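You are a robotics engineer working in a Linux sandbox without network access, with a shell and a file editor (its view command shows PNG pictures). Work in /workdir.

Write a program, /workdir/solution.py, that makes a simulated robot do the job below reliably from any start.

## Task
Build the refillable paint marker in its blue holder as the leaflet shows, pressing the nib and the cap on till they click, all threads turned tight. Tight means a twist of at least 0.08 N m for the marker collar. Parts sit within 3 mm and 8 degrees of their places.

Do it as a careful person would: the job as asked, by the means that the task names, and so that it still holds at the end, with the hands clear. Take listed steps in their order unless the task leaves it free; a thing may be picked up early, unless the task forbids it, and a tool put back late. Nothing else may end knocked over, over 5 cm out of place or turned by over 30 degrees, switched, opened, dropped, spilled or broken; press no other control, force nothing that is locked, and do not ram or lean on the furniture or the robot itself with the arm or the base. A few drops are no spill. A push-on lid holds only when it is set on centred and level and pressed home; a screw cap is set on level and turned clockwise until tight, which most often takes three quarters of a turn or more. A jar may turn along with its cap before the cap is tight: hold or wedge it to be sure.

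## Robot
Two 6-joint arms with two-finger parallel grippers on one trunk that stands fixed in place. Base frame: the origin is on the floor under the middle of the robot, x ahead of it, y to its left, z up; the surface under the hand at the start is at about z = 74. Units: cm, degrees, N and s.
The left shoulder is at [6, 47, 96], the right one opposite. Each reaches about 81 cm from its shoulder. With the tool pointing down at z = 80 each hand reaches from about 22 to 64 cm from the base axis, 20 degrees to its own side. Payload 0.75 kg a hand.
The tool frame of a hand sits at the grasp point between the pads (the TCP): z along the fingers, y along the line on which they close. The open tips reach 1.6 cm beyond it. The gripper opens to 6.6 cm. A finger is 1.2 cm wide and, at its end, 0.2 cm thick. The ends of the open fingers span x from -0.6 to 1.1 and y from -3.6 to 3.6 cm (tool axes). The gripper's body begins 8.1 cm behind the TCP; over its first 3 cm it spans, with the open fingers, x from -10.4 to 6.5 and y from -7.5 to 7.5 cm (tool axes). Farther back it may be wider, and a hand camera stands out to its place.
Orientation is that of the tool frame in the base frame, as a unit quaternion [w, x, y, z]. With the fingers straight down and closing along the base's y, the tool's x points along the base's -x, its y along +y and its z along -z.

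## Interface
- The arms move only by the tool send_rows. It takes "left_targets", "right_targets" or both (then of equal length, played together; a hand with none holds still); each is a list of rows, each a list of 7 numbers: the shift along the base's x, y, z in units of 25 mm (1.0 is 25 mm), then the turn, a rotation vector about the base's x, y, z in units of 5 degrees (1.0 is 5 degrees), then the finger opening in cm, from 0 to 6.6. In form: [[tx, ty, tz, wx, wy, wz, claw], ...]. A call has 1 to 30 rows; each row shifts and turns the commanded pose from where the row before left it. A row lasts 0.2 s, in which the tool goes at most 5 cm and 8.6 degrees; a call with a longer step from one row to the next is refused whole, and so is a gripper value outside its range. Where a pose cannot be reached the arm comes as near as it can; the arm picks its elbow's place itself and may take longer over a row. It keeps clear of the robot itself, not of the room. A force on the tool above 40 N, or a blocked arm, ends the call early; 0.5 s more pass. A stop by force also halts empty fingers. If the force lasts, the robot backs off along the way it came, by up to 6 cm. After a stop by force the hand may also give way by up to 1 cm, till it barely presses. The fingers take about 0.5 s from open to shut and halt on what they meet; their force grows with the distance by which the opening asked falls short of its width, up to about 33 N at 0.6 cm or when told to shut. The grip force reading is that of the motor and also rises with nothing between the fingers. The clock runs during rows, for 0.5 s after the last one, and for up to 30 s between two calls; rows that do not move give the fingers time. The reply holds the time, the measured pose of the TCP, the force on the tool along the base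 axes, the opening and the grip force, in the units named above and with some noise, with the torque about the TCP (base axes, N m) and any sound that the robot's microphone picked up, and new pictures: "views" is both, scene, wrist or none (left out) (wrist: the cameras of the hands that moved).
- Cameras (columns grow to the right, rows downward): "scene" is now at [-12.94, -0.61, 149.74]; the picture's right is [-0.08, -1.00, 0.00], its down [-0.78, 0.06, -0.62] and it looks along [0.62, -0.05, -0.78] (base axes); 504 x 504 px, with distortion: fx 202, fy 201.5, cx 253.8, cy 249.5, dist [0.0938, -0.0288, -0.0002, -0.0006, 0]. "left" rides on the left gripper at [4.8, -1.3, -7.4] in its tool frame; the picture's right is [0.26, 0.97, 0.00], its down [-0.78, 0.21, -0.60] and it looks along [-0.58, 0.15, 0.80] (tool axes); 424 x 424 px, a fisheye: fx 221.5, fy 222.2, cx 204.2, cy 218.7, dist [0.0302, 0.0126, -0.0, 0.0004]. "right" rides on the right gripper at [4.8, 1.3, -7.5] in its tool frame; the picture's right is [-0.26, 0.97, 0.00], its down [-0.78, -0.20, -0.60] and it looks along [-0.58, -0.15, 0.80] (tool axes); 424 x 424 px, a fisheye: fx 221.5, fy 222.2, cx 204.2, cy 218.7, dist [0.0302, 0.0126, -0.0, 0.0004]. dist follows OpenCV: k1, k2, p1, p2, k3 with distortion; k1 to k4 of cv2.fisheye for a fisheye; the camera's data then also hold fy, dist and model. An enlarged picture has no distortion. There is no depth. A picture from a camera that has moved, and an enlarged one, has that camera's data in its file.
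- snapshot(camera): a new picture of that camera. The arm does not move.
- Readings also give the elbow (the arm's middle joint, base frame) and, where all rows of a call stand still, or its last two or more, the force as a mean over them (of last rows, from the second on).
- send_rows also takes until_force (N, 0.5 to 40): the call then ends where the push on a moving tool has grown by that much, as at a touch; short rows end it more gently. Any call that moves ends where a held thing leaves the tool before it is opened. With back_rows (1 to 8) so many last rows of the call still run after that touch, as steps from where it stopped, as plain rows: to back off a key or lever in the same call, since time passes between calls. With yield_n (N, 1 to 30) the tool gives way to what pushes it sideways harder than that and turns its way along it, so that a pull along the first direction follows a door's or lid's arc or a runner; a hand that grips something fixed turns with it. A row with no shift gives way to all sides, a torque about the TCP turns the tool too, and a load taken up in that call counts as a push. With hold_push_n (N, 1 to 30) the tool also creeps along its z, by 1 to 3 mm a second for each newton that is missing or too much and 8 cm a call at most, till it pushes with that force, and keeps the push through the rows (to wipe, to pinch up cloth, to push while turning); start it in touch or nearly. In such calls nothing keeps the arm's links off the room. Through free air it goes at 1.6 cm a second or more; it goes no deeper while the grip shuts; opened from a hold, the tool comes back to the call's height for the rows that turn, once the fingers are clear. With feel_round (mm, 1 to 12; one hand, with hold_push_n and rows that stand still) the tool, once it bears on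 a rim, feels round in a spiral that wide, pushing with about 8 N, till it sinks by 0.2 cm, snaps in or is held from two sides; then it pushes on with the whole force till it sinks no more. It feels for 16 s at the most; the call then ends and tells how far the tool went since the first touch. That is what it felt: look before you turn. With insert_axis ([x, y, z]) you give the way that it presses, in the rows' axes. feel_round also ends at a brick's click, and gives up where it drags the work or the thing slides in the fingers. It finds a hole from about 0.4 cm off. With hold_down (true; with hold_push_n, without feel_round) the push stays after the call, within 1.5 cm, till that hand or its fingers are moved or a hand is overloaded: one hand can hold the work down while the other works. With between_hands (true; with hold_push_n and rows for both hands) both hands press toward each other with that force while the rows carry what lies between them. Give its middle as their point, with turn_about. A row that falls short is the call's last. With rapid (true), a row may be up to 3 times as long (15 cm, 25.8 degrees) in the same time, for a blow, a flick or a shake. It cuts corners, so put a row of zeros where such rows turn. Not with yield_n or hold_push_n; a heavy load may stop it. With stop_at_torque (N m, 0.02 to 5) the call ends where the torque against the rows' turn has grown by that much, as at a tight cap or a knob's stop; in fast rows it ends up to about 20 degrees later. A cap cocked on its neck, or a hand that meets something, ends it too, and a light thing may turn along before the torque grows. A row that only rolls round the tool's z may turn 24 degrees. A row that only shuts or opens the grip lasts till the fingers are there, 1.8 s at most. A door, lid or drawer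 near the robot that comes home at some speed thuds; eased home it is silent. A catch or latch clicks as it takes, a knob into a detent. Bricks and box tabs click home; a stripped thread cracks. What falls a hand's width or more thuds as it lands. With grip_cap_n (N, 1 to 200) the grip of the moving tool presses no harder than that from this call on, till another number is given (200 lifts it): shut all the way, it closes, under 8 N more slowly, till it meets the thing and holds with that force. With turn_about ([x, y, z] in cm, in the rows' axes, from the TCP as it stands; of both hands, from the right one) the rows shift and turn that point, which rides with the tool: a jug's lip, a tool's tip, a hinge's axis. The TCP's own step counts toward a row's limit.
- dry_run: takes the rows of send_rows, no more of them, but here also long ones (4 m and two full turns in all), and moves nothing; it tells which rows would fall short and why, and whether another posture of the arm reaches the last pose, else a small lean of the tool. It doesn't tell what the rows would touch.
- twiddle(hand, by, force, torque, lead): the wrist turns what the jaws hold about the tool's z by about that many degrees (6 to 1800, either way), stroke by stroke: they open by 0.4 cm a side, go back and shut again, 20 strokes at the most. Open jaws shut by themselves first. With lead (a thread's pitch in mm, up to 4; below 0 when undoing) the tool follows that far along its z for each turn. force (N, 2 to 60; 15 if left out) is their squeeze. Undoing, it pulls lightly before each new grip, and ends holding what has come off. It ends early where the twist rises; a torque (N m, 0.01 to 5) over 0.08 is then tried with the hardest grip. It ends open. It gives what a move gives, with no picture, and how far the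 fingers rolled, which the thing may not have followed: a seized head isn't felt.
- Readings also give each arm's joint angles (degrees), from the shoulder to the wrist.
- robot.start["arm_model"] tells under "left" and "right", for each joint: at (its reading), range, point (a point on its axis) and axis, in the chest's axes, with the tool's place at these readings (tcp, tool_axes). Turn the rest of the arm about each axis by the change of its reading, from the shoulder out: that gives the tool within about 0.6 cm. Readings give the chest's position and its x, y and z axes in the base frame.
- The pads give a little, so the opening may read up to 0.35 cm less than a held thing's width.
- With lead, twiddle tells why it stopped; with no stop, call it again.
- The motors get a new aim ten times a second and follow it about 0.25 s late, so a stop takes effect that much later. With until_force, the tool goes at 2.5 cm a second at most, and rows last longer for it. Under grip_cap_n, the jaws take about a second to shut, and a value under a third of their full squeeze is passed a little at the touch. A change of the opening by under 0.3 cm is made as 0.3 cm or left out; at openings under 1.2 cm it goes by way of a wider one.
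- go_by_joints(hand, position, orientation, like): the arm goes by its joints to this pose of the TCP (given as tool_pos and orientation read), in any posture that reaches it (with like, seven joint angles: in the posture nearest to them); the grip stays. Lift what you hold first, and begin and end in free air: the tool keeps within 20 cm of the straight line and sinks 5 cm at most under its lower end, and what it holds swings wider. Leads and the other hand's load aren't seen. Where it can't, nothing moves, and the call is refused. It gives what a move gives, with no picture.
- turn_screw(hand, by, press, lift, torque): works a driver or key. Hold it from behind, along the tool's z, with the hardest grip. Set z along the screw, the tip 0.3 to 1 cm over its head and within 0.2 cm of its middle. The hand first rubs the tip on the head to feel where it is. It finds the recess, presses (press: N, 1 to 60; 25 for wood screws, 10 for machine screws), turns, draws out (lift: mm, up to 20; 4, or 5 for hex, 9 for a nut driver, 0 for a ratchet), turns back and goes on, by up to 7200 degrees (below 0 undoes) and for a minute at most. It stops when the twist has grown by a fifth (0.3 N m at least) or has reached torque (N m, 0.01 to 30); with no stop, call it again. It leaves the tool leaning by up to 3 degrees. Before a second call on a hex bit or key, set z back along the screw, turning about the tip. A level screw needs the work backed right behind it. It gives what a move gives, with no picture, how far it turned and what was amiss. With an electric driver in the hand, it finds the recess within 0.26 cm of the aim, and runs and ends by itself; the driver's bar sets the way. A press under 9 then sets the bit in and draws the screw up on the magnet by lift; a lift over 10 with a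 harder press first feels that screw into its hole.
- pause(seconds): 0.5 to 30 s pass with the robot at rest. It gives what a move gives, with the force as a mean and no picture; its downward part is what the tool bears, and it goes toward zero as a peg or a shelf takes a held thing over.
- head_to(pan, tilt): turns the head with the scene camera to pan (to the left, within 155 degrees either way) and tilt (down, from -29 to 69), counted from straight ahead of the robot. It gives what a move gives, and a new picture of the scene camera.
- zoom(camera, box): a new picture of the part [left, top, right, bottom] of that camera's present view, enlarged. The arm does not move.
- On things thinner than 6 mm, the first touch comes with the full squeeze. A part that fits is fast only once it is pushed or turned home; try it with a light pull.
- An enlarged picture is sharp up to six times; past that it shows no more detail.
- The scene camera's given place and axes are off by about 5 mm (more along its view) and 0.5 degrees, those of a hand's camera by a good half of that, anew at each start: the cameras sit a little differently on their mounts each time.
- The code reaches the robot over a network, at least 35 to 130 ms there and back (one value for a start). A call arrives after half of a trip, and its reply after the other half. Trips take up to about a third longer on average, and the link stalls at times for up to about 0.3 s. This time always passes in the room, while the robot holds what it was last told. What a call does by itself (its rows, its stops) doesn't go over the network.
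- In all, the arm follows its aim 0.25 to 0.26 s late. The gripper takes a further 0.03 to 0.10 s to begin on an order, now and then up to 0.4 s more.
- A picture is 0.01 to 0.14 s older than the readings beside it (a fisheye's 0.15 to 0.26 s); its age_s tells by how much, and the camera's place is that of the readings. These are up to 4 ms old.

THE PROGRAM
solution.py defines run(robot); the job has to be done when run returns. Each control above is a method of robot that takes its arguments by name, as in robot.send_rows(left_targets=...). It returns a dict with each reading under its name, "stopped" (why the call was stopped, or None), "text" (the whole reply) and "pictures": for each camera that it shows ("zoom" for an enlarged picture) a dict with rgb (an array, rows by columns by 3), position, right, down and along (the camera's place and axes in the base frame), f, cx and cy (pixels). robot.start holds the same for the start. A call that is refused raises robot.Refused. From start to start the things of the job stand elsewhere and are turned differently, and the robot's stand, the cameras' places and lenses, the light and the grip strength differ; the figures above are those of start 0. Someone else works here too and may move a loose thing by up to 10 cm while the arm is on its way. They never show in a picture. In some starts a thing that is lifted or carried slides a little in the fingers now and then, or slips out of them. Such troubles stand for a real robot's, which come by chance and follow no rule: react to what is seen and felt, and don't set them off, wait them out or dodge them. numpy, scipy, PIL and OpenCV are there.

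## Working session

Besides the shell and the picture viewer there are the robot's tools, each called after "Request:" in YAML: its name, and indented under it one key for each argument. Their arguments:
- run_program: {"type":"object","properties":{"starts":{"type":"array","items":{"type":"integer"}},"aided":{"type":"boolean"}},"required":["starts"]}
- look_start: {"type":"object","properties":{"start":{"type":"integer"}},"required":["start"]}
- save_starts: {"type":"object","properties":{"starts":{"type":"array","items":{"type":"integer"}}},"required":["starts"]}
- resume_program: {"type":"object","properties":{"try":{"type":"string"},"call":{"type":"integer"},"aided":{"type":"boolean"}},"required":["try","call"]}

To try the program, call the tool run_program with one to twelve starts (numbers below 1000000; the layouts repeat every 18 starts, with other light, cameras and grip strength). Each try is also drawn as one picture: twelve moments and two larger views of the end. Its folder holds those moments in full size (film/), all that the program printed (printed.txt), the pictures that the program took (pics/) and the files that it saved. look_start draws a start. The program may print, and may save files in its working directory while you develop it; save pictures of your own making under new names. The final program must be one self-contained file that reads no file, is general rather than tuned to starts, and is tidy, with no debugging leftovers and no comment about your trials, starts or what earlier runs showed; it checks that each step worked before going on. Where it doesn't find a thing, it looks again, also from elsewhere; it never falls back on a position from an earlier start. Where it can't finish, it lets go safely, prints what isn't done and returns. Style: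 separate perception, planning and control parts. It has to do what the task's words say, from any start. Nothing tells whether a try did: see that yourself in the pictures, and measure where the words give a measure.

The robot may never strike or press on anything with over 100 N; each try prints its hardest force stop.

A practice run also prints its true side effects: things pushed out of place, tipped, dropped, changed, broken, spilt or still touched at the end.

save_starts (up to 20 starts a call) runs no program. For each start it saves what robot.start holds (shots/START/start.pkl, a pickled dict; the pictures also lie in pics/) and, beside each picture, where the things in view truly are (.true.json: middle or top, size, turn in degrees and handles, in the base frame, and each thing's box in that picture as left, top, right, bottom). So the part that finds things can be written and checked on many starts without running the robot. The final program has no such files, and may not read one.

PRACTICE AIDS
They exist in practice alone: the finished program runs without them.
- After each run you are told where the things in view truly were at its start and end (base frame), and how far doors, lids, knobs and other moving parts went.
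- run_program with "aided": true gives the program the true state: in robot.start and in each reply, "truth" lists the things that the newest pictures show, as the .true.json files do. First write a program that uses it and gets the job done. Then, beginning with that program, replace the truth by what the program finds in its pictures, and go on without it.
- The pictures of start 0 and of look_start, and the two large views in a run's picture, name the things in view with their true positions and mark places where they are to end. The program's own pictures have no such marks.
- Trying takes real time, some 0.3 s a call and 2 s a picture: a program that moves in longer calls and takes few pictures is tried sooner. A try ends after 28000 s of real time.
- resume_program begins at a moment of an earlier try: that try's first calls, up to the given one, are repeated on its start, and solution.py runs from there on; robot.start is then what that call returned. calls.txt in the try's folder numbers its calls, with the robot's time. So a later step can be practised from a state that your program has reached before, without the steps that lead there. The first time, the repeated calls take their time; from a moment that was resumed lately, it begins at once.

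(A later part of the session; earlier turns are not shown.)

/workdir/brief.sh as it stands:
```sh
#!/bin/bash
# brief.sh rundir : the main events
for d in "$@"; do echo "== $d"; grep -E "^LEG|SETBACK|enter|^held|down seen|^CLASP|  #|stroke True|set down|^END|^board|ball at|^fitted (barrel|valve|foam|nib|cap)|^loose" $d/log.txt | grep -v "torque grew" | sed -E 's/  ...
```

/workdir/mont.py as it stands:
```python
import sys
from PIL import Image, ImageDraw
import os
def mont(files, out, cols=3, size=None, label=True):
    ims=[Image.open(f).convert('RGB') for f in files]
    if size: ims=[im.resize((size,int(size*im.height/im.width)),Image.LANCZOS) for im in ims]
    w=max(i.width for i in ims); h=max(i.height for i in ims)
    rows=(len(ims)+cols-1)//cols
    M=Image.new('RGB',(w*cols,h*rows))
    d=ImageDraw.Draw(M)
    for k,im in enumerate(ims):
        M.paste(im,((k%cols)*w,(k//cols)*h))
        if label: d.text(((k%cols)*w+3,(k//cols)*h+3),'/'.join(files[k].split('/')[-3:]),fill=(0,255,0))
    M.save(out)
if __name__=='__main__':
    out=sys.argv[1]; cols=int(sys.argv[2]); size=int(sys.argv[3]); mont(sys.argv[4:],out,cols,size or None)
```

Request:
run_program:
  starts: [1,4,6,8,9,11]
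  aided: true

```text
start 1: the program ran to its end; ended at 795 s after 514 calls; force stops 0; side effects: none; picture: runs/026_start1/film.png
truly, at the start (base frame, cm): marker barrel middle [48.6, -7.7, 80.1], turned -128.0 degrees; mixing ball middle [37.5, 16.5, 76.8], turned 90.0 degrees; marker valve middle [37.8, -10.7, 77.2], turned -43.0 degrees; foam ring middle [47.2, -18.8, 75.6], turned 10.0 degrees; marker collar middle [55.4, -9.3, 77.4], turned 8.0 degrees; felt nib middle [50.5, -21.3, 75.6], turned 0.0 degrees; broad marker cap middle [42.8, 11.8, 78.0], turned 92.0 degrees; marker parts board middle [44.5, 2.5, 75.8], turned -90.0 degrees; marker holder middle [49.5, 2.5, 77.1], turned -90.0 degrees
truly, at the end (base frame, cm): marker barrel middle [49.5, 2.5, 81.7], turned -92.0 degrees; marker collar middle [49.5, 2.5, 87.6], turned 35.0 degrees; broad marker cap middle [49.5, 2.5, 89.7], turned 123.0 degrees
done 7 calls 514 real 1363 setbacks 2 rims 9

start 4: the program ran to its end; ended at 611 s after 374 calls; force stops 0; side effects: none; picture: runs/026_start4/film.png
truly, at the start (base frame, cm): marker barrel middle [56.4, -7.3, 80.1], turned 127.0 degrees; mixing ball middle [37.5, 16.5, 76.8], turned 90.0 degrees; marker valve middle [37.8, 5.2, 77.2], turned 54.0 degrees; foam ring middle [50.3, -13.5, 75.6], turned -24.0 degrees; marker collar middle [47.2, -23.4, 75.3], turned -5.0 degrees; felt nib middle [36.6, -9.2, 76.8], turned 97.0 degrees; broad marker cap middle [35.3, 11.4, 78.0], turned -8.0 degrees; marker parts board middle [44.5, 2.5, 75.8], turned -90.0 degrees; marker holder middle [49.5, 2.5, 77.1], turned -90.0 degrees
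truly, at the end (base frame, cm): marker barrel middle [49.5, 2.5, 81.7], turned 150.0 degrees; marker collar middle [49.5, 2.5, 87.6], turned -129.0 degrees; broad marker cap middle [49.5, 2.5, 89.7], turned -62.0 degrees
done 7 calls 374 real 1059 setbacks 0 rims 0

start 6: the program ran to its end; ended at 272 s after 180 calls; force stops 0; side effects: none; picture: runs/026_start6/film.png
truly, at the start (base frame, cm): marker barrel middle [38.1, 6.0, 80.1], turned -49.0 degrees; mixing ball middle [32.5, 6.5, 76.8], turned 90.0 degrees; marker valve middle [36.4, 0.7, 77.2], turned 130.0 degrees; foam ring middle [53.5, 2.9, 74.4], turned -74.0 degrees; marker collar middle [35.1, -3.5, 77.4], turned 93.0 degrees; felt nib middle [37.5, -14.7, 76.8], turned 126.0 degrees; broad marker cap middle [45.3, 2.0, 78.0], turned -70.0 degrees; marker parts board middle [39.5, -7.5, 75.8], turned -90.0 degrees; marker holder middle [44.5, -7.5, 77.1], turned -90.0 degrees; marker leaflet middle [69.6, 2.7, 87.3], turned -95.0 degrees
truly, at the end (base frame, cm): marker barrel middle [44.5, -7.5, 81.7], turned -90.0 degrees; marker valve middle [44.5, -7.4, 86.5], turned 110.0 degrees; foam ring middle [53.5, 2.9, 74.4], turned -74.0 degrees; marker collar middle [35.1, -3.5, 77.4], turned 93.0 degrees; felt nib middle [37.5, -14.7, 76.8], turned 126.0 degrees; broad marker cap middle [45.3, 2.0, 78.0], turned -70.0 degrees; small green gouache pot middle [40.0, 65.2, 76.0], turned -81.0 degrees; small lemon gouache pot middle [46.6, 65.2, 76.0], turned -90.0 degrees; small gold gouache pot middle [40.0, 71.8, 76.0], turned -90.0 degrees
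Not done: foam ring, collar, nib, cap (the foam ring is out of reach).
done 3 calls 180 real 455 setbacks 7 rims 2

start 8: the program crashed; ended at 0 s after 1 calls; force stops 0; side effects: none; picture: runs/026_start8/film.png
truly, at the start (base frame, cm): marker barrel middle [36.3, 21.6, 80.1], turned 24.0 degrees; mixing ball middle [32.5, 26.5, 76.8], turned 90.0 degrees; marker valve middle [34.3, 9.2, 77.2], turned -54.0 degrees; foam ring middle [44.5, 30.8, 75.6], turned -12.0 degrees; marker collar middle [57.5, -3.9, 75.3], turned -75.0 degrees; broad marker cap middle [45.5, -0.3, 78.0], turned 54.0 degrees; marker parts board middle [39.5, 12.5, 75.8], turned -90.0 degrees; marker holder middle [44.5, 12.5, 77.1], turned -90.0 degrees; marker leaflet middle [73.2, 23.6, 87.3], turned -94.0 degrees
truly, at the end (base frame, cm): marker barrel middle [36.3, 21.6, 80.1], turned 24.0 degrees; mixing ball middle [32.5, 26.5, 76.8], turned 90.0 degrees; marker valve middle [34.3, 9.2, 77.2], turned -54.0 degrees; foam ring middle [44.5, 30.8, 75.6], turned -12.0 degrees; marker collar middle [57.5, -3.9, 75.3], turned -75.0 degrees; broad marker cap middle [45.5, -0.3, 78.0], turned 54.0 degrees; marker parts board middle [39.5, 12.5, 75.8], turned -90.0 degrees; marker holder middle [44.5, 12.5, 77.1], turned -90.0 degrees; marker leaflet middle [73.2, 23.6, 87.3], turned -94.0 degrees
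Traceback (most recent call last):
  File "solution.py", line 2022, in run
    job.build()
    ~~~~~~~~~^^
  File "solution.py", line 1738, in build
    self.add(part)
    ~~~~~~~~^^^^^^
  File "solution.py", line 1751, in add
    self.survey()
    ~~~~~~~~~~~^^
  File "solution.py", line 1645, in survey
    self.park(arm)
    ~~~~~~~~~^^^^^
  File "solution.py", line 1582, in park
    arm.follow([arm.links.joints(tool)])
    ~~~~~~~~~~^^^^^^^^^^^^^^^^^^^^^^^^^^
  File "solution.py", line 1432, in follow
    self.send(self.stepped(aims) + aims[-1:] * rest, **options)
    ~~~~~~~~~^^^^^^^^^^^^^^^^^^^^^^^^^^^^^^^^^^^^^^^^^^^^^^^^^^
  File "solution.py", line 1404, in send
    self.reply = self.robot.send_rows(**{self.side + '_targets': rows[first:first + 30]}, **options)
                 ~~~~~~~~~~~~~~~~~~~~^^^^^^^^^^^^^^^^^^^^^^^^^^^^^^^^^^^^^^^^^^^^^^^^^^^^^^^^^^^^^^^
  File "solution.py", line 2041, in g
    s.n+=1; r=f(**kw); s.take(r)
              ~^^^^^^
Refused: 6.61 is not a number from 0 to 6.6

start 9: the program ran to its end; ended at 827 s after 492 calls; force stops 0; side effects: none; picture: runs/026_start9/film.png
truly, at the start (base frame, cm): marker barrel middle [38.8, -8.4, 80.1], turned 124.0 degrees; mixing ball middle [32.5, 16.5, 76.8], turned 90.0 degrees; marker valve middle [34.7, 27.4, 75.0], turned -128.0 degrees; foam ring middle [30.9, -3.5, 75.6], turned 63.0 degrees; marker collar middle [31.5, -15.3, 77.4], turned 106.0 degrees; felt nib middle [29.5, -0.8, 76.8], turned -178.0 degrees; broad marker cap middle [56.8, -20.0, 75.5], turned 85.0 degrees; marker holder middle [44.5, 2.5, 77.1], turned -90.0 degrees; marker parts board middle [39.5, 2.5, 75.8], turned -90.0 degrees; marker leaflet middle [73.2, 10.8, 87.3], turned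 -83.0 degrees
truly, at the end (base frame, cm): marker barrel middle [44.5, 2.5, 81.7], turned 149.0 degrees; marker collar middle [44.5, 2.5, 87.6], turned 136.0 degrees; broad marker cap middle [44.5, 2.5, 89.7], turned -138.0 degrees; small green gouache pot middle [40.0, 75.2, 76.0], turned -81.0 degrees
done 7 calls 492 real 1408 setbacks 2 rims 2

start 11: the program ran to its end; ended at 744 s after 494 calls; force stops 0; side effects: none; picture: runs/026_start11/film.png
truly, at the start (base frame, cm): marker barrel middle [52.5, -4.9, 75.4], turned -127.0 degrees; mixing ball middle [27.5, 21.5, 76.8], turned 90.0 degrees; marker valve middle [38.0, 28.0, 77.2], turned 49.0 degrees; foam ring middle [31.3, -17.1, 74.4], turned -106.0 degrees; marker collar middle [31.9, -5.5, 77.4], turned -99.0 degrees; felt nib middle [48.9, 12.9, 75.6], turned 57.0 degrees; broad marker cap middle [37.6, -18.8, 75.5], turned -1.0 degrees; marker holder middle [39.5, 7.5, 77.1], turned -90.0 degrees; marker parts board middle [34.5, 7.5, 75.8], turned -90.0 degrees; marker leaflet middle [65.5, 5.2, 87.3], turned -80.0 degrees
truly, at the end (base frame, cm): marker barrel middle [39.5, 7.5, 81.7], turned -32.0 degrees; marker collar middle [39.5, 7.5, 87.6], turned -93.0 degrees; broad marker cap middle [39.5, 7.5, 89.7], turned 128.0 degrees
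done 7 calls 494 real 1212 setbacks 1 rims 12
```

```bash
cd /workdir; for n in 1 6 9 11; do echo == $n; grep -E "SETBACK|  #|^LEG|^bore" runs/026_start$n/log.txt | grep -vE "torque grew|'snap'" | sed -E 's/array//g; s/  +/ /g' | cut -c1-170; done; grep -A40 "DONE valve" runs/026_start6/log.txt | grep -vE "found (cap|collar|nib)" | cut -c1-150 | head -30
```

```text
== 1
LEG barrel left 2.34 lean 30.21 None
LEG barrel left 1.11 lean 40.04 None
SETBACK barrel the barrel does not go in
LEG barrel left 0.67 lean 30.07 None
LEG ball left 1.02 lean 20.0 None
 # 177 send_rows stopped in row 1 (left hand): the held thing left the tool; the commanded pose is now the measured one | {'stopped in row 1 (left hand)': 'the held thing
SETBACK ball the left arm stopped: stopped in row 1 (left hand): the held thing left the tool; the commanded pose is now the measured one
LEG ball left 1.02 lean 20.0 None
 # 204 send_rows None | {'heard': 'thud'}
bore 117 143.88
LEG valve left 0.54 lean 29.67 None
LEG foam ring right 2.28 lean 30.31 None
LEG collar right 0.89 lean 30.39 None
LEG nib right 1.63 lean 30.8 None
LEG cap left 1.05 lean 29.62 None
== 6
LEG barrel right 1.29 lean 20.08 None
LEG ball right 0.51 lean 20.0 None
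SETBACK ball the fingers missed the ball
LEG ball right 0.51 lean 20.0 None
 # 116 send_rows None | {'heard': 'thud'}
bore 141 148.25
LEG valve right 0.51 lean 19.41 None
LEG foam ring left 16.31 lean 22.02 (([38.16, 2.49, 75.21]), ([0., 0., 1.]))
SETBACK foam ring the foam ring is out of reach
SETBACK foam ring the foam ring is out of reach
SETBACK foam ring the foam ring is out of reach
SETBACK foam ring the foam ring is out of reach
SETBACK foam ring the foam ring is out of reach
SETBACK foam ring the foam ring is out of reach
== 9
LEG barrel right 1.45 lean 20.12 None
LEG ball left 1.49 lean 10.0 None
bore 128 139.11
LEG valve left 4.14 lean 50.0 None
LEG foam ring left 0.55 lean 19.94 None
LEG collar left 0.94 lean 30.05 None
LEG nib left 0.63 lean 20.15 None
LEG cap right 7.39 lean 100.0 (([45.88, -8.7 , 76.21]), ([ 0.5 , -0.87, 0. ]))
LEG cap right 3.77 lean 50.0 None
LEG cap right 6.4 lean 100.0 (([45.88, -8.7 , 76.21]), ([ 0.5 , -0.87, 0. ]))
LEG cap right 3.77 lean 50.0 None
LEG cap right 6.39 lean 100.0 (([45.88, -8.7 , 76.21]), ([ 0.5 , -0.87, 0. ]))
LEG cap right 3.78 lean 50.0 None
LEG cap right 6.4 lean 100.0 (([45.88, -8.7 , 76.21]), ([ 0.5 , -0.87, 0. ]))
SETBACK cap the cap could not be taken
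LEG cap right 4.14 lean 50.0 None
LEG cap right 6.39 lean 100.0 (([45.88, -8.7 , 76.21]), ([ 0.5 , -0.87, 0. ]))
LEG cap right 3.78 lean 50.0 None
LEG cap right 6.4 lean 100.0 (([45.88, -8.7 , 76.21]), ([ 0.5 , -0.87, 0. ]))
LEG cap right 3.78 lean 50.0 None
LEG cap right 6.4 lean 100.0 (([45.88, -8.7 , 76.21]), ([ 0.5 , -0.87, 0. ]))
LEG cap right 3.79 lean 50.0 None
SETBACK cap the cap could not be taken
LEG cap right 7.39 lean 100.0 (([45.88, -8.7 , 76.21]), ([ 0.5 , -0.87, 0. ]))
LEG cap right 3.79 lean 50.0 None
LEG cap right 6.4 lean 100.0 (([45.88, -8.7 , 76.21]), ([ 0.5 , -0.87, 0. ]))
LEG cap right 2.12 lean 40.0 None
== 11
LEG barrel right 15.1 lean 90.0 (([42.07, -2.33, 75.74]), ([ 0.5 , -0.87, 0. ]))
LEG barrel right 2.71 lean 50.0 None
SETBACK barrel the barrel does not go in
LEG barrel right 1.07 lean 30.07 None
LEG ball left 1.79 lean 10.0 None
 # 226 send_rows None | {'heard': 'thud'}
bore 63 123.73
bore 70 123.73
LEG valve left 0.77 lean 9.15 None
LEG foam ring right 1.6 lean 30.04 None
LEG collar left 0.5 lean 19.73 None
LEG nib left 0.53 lean 21.29 None
LEG cap right 4.0 lean 50.0 None
DONE valve 149
saved valve 149
holder 0.82 [ 0.08 -0.    0.   -0.    0.    0.53]
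  found foam ring 0.47 (array([53.28,  2.93, 74.46]), array([0.04, 0.01, 1.  ]))
LEG foam ring left 16.31 lean 22.02 (array([38.16,  2.49, 75.21]), array([0., 0., 1.]))
loc left 0.8 [-0.71 -0.39  0.34 -2.35 -1.66  0.85] [0.06 0.05 0.04 0.17 0.19 0.15]
loc left 0.71 [-0.08 -0.17 -0.22  0.45  0.18 -0.17] [0.07 0.05 0.04 0.11 0.25 0.17]
loc left 0.79 [ 0.04  0.08  0.21 -0.25 -0.01  0.04] [0.04 0.07 0.05 0.2  0.12 0.14]
loc left 0.38 [-0.01 -0.12  0.04  0.02 -0.37  0.09] [0.03 0.07 0.15 0.3  0.37 0.14]
  ways [(1.13, 0.88)]
  gap -0.1 [0.   0.   0.03 0.96 0.55 9.47]
loose foam ring 0.88 [-0.12 -0.06  0.03] [0.1  0.04 0.99] above floor -0.05
SETBACK foam ring the foam ring is out of reach
holder 0.82 [ 0.08 -0.    0.   -0.    0.    0.59]
  found foam ring 0.43 (array([53.29,  2.93, 74.47]), array([0.01, 0.  , 1.  ]))
SETBACK foam ring the foam ring is out of reach
holder 0.82 [ 0.08 -0.    0.   -0.    0.    0.57]
  found foam ring 0.43 (array([53.29,  2.93, 74.47]), array([0.01, 0.  , 1.  ]))
SETBACK foam ring the foam ring is out of reach
holder 0.81 [ 0.08 -0.    0.   -0.    0.    0.54]
  found foam ring 0.42 (array([53.29,  2.93, 74.47]), array([0.01, 0.  , 1.  ]))
SETBACK foam ring the foam ring is out of reach
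holder 0.82 [ 0.08 -0.    0.   -0.    0.    0.56]
  found foam ring 0.42 (array([53.29,  2.93, 74.47]), array([0.01, 0.  , 1.  ]))
SETBACK foam ring the foam ring is out of reach
holder 0.81 [ 0.08 -0.    0.   -0.    0.    0.56]
```

```bash
cd /workdir && for n in 1 11; do grep -B1 -A0 -E "enter" runs/026_start$n/log.txt | grep -v "^--" | head -26 | sed -E 's/  +/ /g' | cut -c1-120 | paste - - | sed -E 's/\] \[[^]]*\]\t/] /'; grep -E "^marker" runs/026_start$n/log.txt | head -4; done; grep -B9 -A3 "SETBACK ball" runs/026_start1/log.txt | cut -c1-140;  grep -B9 -A16 "SETBACK ball" runs/026_start6/log.txt | grep -v found| cut -c1-140; grep -E "ways|loose cap" runs/026_start9/log.txt | tail -36 | grep ways | tr '\n' ' '
```

```text
held barrel 0.67 2.57 [-0.07 0.03 -0.15 0.43 -0.35 -0.07]  enter [ 0.15 -0.09 4.48] -> [ 0.02 -0.07 3.68] RIM [-7.0, 4.9, 4.5]
held barrel 0.65 2.57 [ 0.01 -0. -0.01 0.23 -0.02 0.17]  enter [ 0.16 -0.07 4.47] -> [ 0.25 -0. 3.83] RIM [-2.5, 3.1, 2.6]
held barrel 0.65 2.57 [-0. 0.02 -0. -0.05 -0.09 0.14]  enter [ 0.14 -0.13 4.43] -> [ 0.02 -0.13 3.74] RIM [-3.5, 4.2, 4.6]
held barrel 0.63 2.55 [ 0.01 -0. -0.01 0.28 0.13 0.25]  enter [ 0.09 -0.05 4.31] -> [ 0.06 -0.02 3.79] RIM [-5.1, 4.3, 6.9]
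held barrel 0.64 2.55 [ 0.01 -0. -0.01 -0.19 0.02 -0.28]  enter [0.18 0.04 4.41] -> [0. 0.05 3.76] RIM [-2.6, 1.7, 1.1]
held barrel 0.63 2.55 [-0.05 0.02 0.05 -0.21 -0.54 -0.03]  enter [ 0.05 -0.02 4.42] -> [-0.14 -0.1 3.73] RIM [-6.1, 5.0, 3.5]
held barrel 0.64 2.55 [ 0.01 0. -0.02 -0.23 0.16 -0.25]  enter [ 0.07 -0.07 4.36] -> [ 0.04 -0.15 3.72] RIM [-1.8, 1.8, 4.7]
held barrel 0.65 2.55 [-0. -0. 0.01 0.29 -0.09 0.31]  enter [ 0.19 -0.16 4.59] -> [ 0.17 -0.17 3.81] RIM [-1.4, 0.7, 5.1]
held barrel 0.65 2.55 [ 0.01 -0. -0.01 -0.04 0.1 -0.08]  enter [ 0.12 -0.08 4.23] -> [-0.04 -0.04 3.7 ] RIM [-2.0, 1.9, 4.0]
held barrel 0.64 2.64 [-0.06 0.02 -0.08 0.13 -0.22 -0.01]  enter [ 0.1 -0.11 4.26] -> [-0.03 0.02 3.15] IN [-3.6, 4.7, 0.6]
held valve 0.76 1.91 [-0.02 -0.1 -0.2 2.02 -0.08 -1.13]  enter [ 0.08 -0.1 11.68] -> [-0.05 0.01 10.51] IN [-3.1, 4.4, 0.2]
held foam ring 0.82 1.32 [-0.04 -0.03 -0.01 0.37 0.2 0.1 ]  enter [-0.09 -0.05 13.24] -> [-0.15 -0.25 12.69] IN [-5.3, -4.7, -0.1]
held collar 0.76 2.64 [-0.08 -0.01 -0.15 0.53 -0.3 -0.3 ]  enter [ 0.08 0.02 12.87] -> [-0.09 -0.17 11.45] IN [-6.6, -7.1, -1.0]
marker 0.65 [-0.02 -0.01  0.14 -0.03 -0.04  0.15] [0.03 0.03 0.05 0.33 0.33 1.55]
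marker 0.64 [-0.02 -0.    0.11 -0.02 -0.04  0.27] [0.03 0.03 0.04 0.32 0.32 1.69]
marker 0.67 [-0.01 -0.02  0.11 -0.02 -0.09  0.23] [0.03 0.03 0.05 0.33 0.33 1.69]
marker 0.6 [-0.01 -0.03  0.13 -0.04 -0.08 -0.  ] [0.03 0.03 0.04 0.32 0.32 1.64]
held barrel 0.61 2.65 [ 0.03 -0.01 0.11 -1.19 0.39 -0.63]  enter [0.15 0.12 4.39] -> [0.14 0.15 3.83] RIM [-5.0, -4.8, 7.6]
held barrel 0.62 2.65 [ 0.05 0.01 -0.05 -1.08 0.63 -0.57]  enter [0.1 0.14 4.35] -> [0.1 0.14 3.79] RIM [-2.2, -3.4, 6.5]
held barrel 0.59 2.65 [-0. 0. -0. -0.37 0.05 -0.23]  enter [0.09 0.08 4.19] -> [0.03 0.07 3.85] RIM [-1.0, -1.4, 4.2]
held barrel 0.63 2.65 [ 0.02 -0. -0.02 -0.44 0.35 -0.4 ]  enter [0.07 0.08 4.25] -> [0.03 0.05 3.8 ] RIM [-0.5, -1.1, 4.5]
held barrel 0.62 2.62 [ 0.03 0.01 -0.03 -0.3 0.23 -0.14]  enter [0.04 0.02 4.16] -> [0.01 0.03 3.8 ] RIM [-5.1, -5.3, 5.4]
held barrel 0.57 2.62 [ 0.03 -0. -0.05 -0.28 0.47 -0.21]  enter [0.08 0.13 4.37] -> [0.06 0.15 3.83] RIM [-4.2, -5.3, 5.5]
held barrel 0.65 2.62 [ 0.03 -0. -0.05 -0.28 0.64 -0.29]  enter [0.09 0.1 4.3 ] -> [0.01 0.07 3.83] RIM [-1.6, -1.8, 4.4]
held barrel 0.63 2.62 [ 0.01 -0.01 -0.01 -0.64 0.07 -0.61]  enter [0.05 0.02 4.09] -> [-0.01 0.04 3.86] RIM [-1.5, -2.3, 4.5]
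held barrel 0.59 2.62 [-0. -0. 0. -0.32 -0.01 -0.32]  enter [0.09 0.07 4.26] -> [ 0.03 -0.02 3.85] RIM [-4.9, -5.1, 4.9]
held barrel 0.77 2.59 [-0.01 0.12 -0.08 -1.55 0.31 -0.3 ]  enter [0.08 0.28 4.88] -> [0.01 0.19 3.84] RIM [0.8, 0.0, 4.5]
held barrel 0.74 2.57 [ 0.04 -0.01 -0.03 0.03 0.7 -0.18]  enter [0.09 0.17 4.42] -> [0.13 0.12 3.82] RIM [-3.3, -4.8, 2.9]
held barrel 0.75 2.57 [ 0. -0.01 -0. -0. 0.03 -0.09]  enter [0.05 0.14 4.41] -> [0.01 0.04 3.55] IN [-0.9, -1.1, 1.3]
held valve 0.8 1.92 [-0. -0.03 -0.05 1.01 0.28 -0.18]  enter [ 0.05 -0.03 11.59] -> [-0.01 0.07 10.62] IN [-3.1, 2.7, 1.0]
marker 0.73 [-0.02 -0.1   0.08 -0.03 -0.02 -0.11] [0.02 0.02 0.03 0.28 0.27 1.16]
marker 0.71 [-0.   -0.09  0.1  -0.07 -0.06  0.04] [0.02 0.03 0.03 0.29 0.27 1.19]
marker 0.71 [-0.03 -0.06  0.07 -0.   -0.03 -0.05] [0.02 0.03 0.03 0.28 0.27 1.19]
marker 0.75 [-0.   -0.06  0.11 -0.01 -0.08 -0.09] [0.02 0.03 0.03 0.29 0.27 1.1 ]
  found nib 0.45 (array([ 50.47, -20.03,  76.05]), array([0.01, 0.01, 1.  ]))
  found ball 0.45 (array([37.15, 17.74, 77.2 ]), array([0., 0., 1.]))
LEG ball left 1.02 lean 20.0 None
loc left 0.78 [ 0.07 -0.04 -0.01  0.27  0.25  0.04] [0.03 0.05 0.04 0.19 0.14 0.14]
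  ways [(0.61, 0.64)]
  gap -0.12 [ 0.03  0.01  0.05  2.75  2.63 10.  ]
loose ball 0.64 [-0.01 -0.01 -0.  ] [-0. -0.  1.] above floor 0.0
  at grasp [-0.01 -0.09 -0.03 -0.05  0.19 -0.07]
  # 177 send_rows stopped in row 1 (left hand): the held thing left the tool; the commanded pose is now the measured one |  {'stopped in row
SETBACK ball the left arm stopped: stopped in row 1 (left hand): the held thing left the tool; the commanded pose is now the measured one
holder 0.79 [ 0.09 -0.01 -0.   -0.   -0.    0.22]
  found cap 0.74 (array([42.55, 13.07, 78.39]), array([-0.  ,  0.01,  1.  ]))
  found foam ring 0.45 (array([ 47.19, -17.56,  76.06]), array([0.01, 0.  , 1.  ]))
  ways [(0.69, 0.74)]
  gap -0.11 [ 0.02  0.02  0.04  2.67  2.64 10.  ]
loose ball 0.74 [-0.01  0.03 -0.  ] [-0.01  0.    1.  ] above floor 0.0
  at grasp [-0.08  0.13  0.04  0.3  -0.22  0.4 ]
  width 1.52 9.5
  at grasp [-0.15 -0.17 -0.16 -0.2   0.06  0.08]
  width 1.52 9.0
  at grasp [ 0.    0.02  0.38  0.16 -0.17  0.28]
  width 0.0 0.0
SETBACK ball the fingers missed the ball
holder 0.82 [ 0.07 -0.01  0.   -0.    0.    0.23]
LEG ball right 0.51 lean 20.0 None
loc right 0.87 [-0.05 -0.02 -0.03  0.18  0.28  0.14] [0.03 0.05 0.04 0.25 0.23 0.16]
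  ways [(0.66, 0.7)]
  gap -0.09 [ 0.02  0.02  0.04  2.57  2.57 10.  ]
loose ball 0.7 [-0.   -0.03 -0.  ] [0.   0.01 1.  ] above floor 0.0
  at grasp [-0.02  0.06  0.03  0.28  0.13 -0.32]
  width 1.5 9.6
  at grasp [ 0.02  0.01  0.22  0.19  0.09 -0.5 ]
  width 1.06 13.0
  ways [(0.86, 0.67), (0.9, 0.66)]   ways [(0.82, 0.59), (1.22, 0.86)]   ways [(0.89, 0.68), (0.9, 0.64)]   ways [(0.79, 0.56), (1.33, 0.94)]   ways [(0.89, 0.69), (0.91, 0.65)]   ways [(0.76, 0.54), (1.35, 0.95)]   ways [(0.87, 0.67), (0.91, 0.65)]   ways [(0.84, 0.6), (1.34, 0.94)]   ways [(0.87, 0.67), (0.89, 0.64)]   ways [(0.93, 0.66), (1.34, 0.94)]   ways [(0.89, 0.68), (0.9, 0.64)]   ways [(0.94, 0.67), (1.35, 0.95)]   ways [(0.89, 0.69), (0.91, 0.65)]   ways [(0.94, 0.67), (1.36, 0.96)]   ways [(0.88, 0.69), (0.92, 0.66)]   ways [(0.91, 0.65), (1.23, 0.87)]   ways [(0.9, 0.69), (0.89, 0.64)]   ways [(1.14, 0.85), (0.57, 0.48)] 
```

```bash
cd /workdir/runs && python3 ../mont.py /tmp/m.jpg 4 400 $(ls 026_start1/d*hover_barrel* | sed -n '1p;5p') $(ls 026_start11/d*hover_barrel* | sed -n '1p;5p') $(ls 026_start9/d*loose_cap* | sed -n '1,3p') 026_start6/d*loose_foam* 026_start11/d*bore* 026_start1/d*bore* $(ls 026_start6/d*loose_ball* | head -1)
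```

```text
(no output)
```

View /tmp/m.jpg

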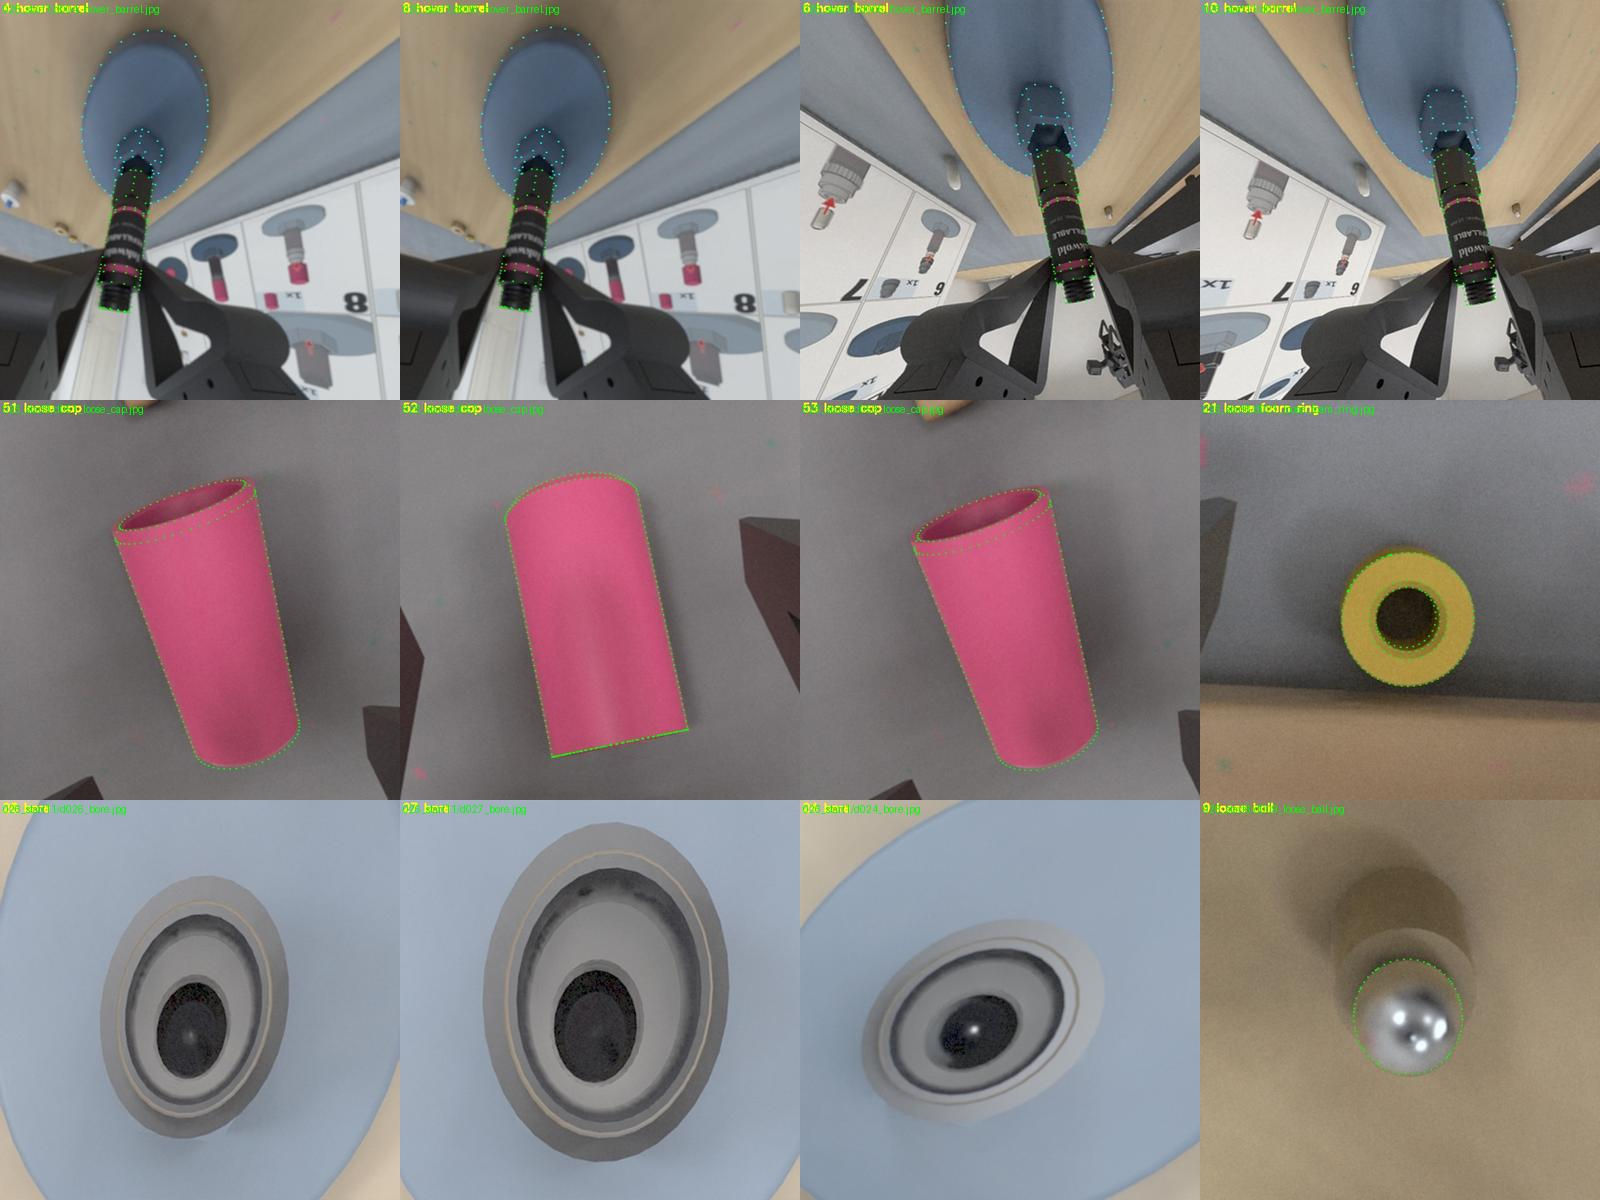

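```bash
cd /workdir && ls && wc -l src/* && cat build.py
```

```text
brief.sh
build.py
dev
mont.py
pics
res.sh
runs
shots
solution.py
src
start0
tmp
   115 src/00_geometry.py
   378 src/10_models.py
   221 src/20_perception.py
   248 src/25_survey.py
    89 src/27_closeup.py
   264 src/30_planning.py
   223 src/40_control.py
   488 src/50_job.py
  2026 total
import sys,glob,re
text=''.join(open(f).read() for f in sorted(glob.glob('/workdir/src/*.py')))
open('/workdir/dev/prod.py','w').write(text)
if len(sys.argv)>1: text+='\n'+open('/workdir/dev/overlay.py').read()+'\n'+''.join(open(f).read() for f in sys.argv[1:] if f!='dev')
else: text=''.join(l for l in text.splitlines(True) if not l.rstrip().endswith('# dev'))
open('/workdir/solution.py','w').write(text)
```

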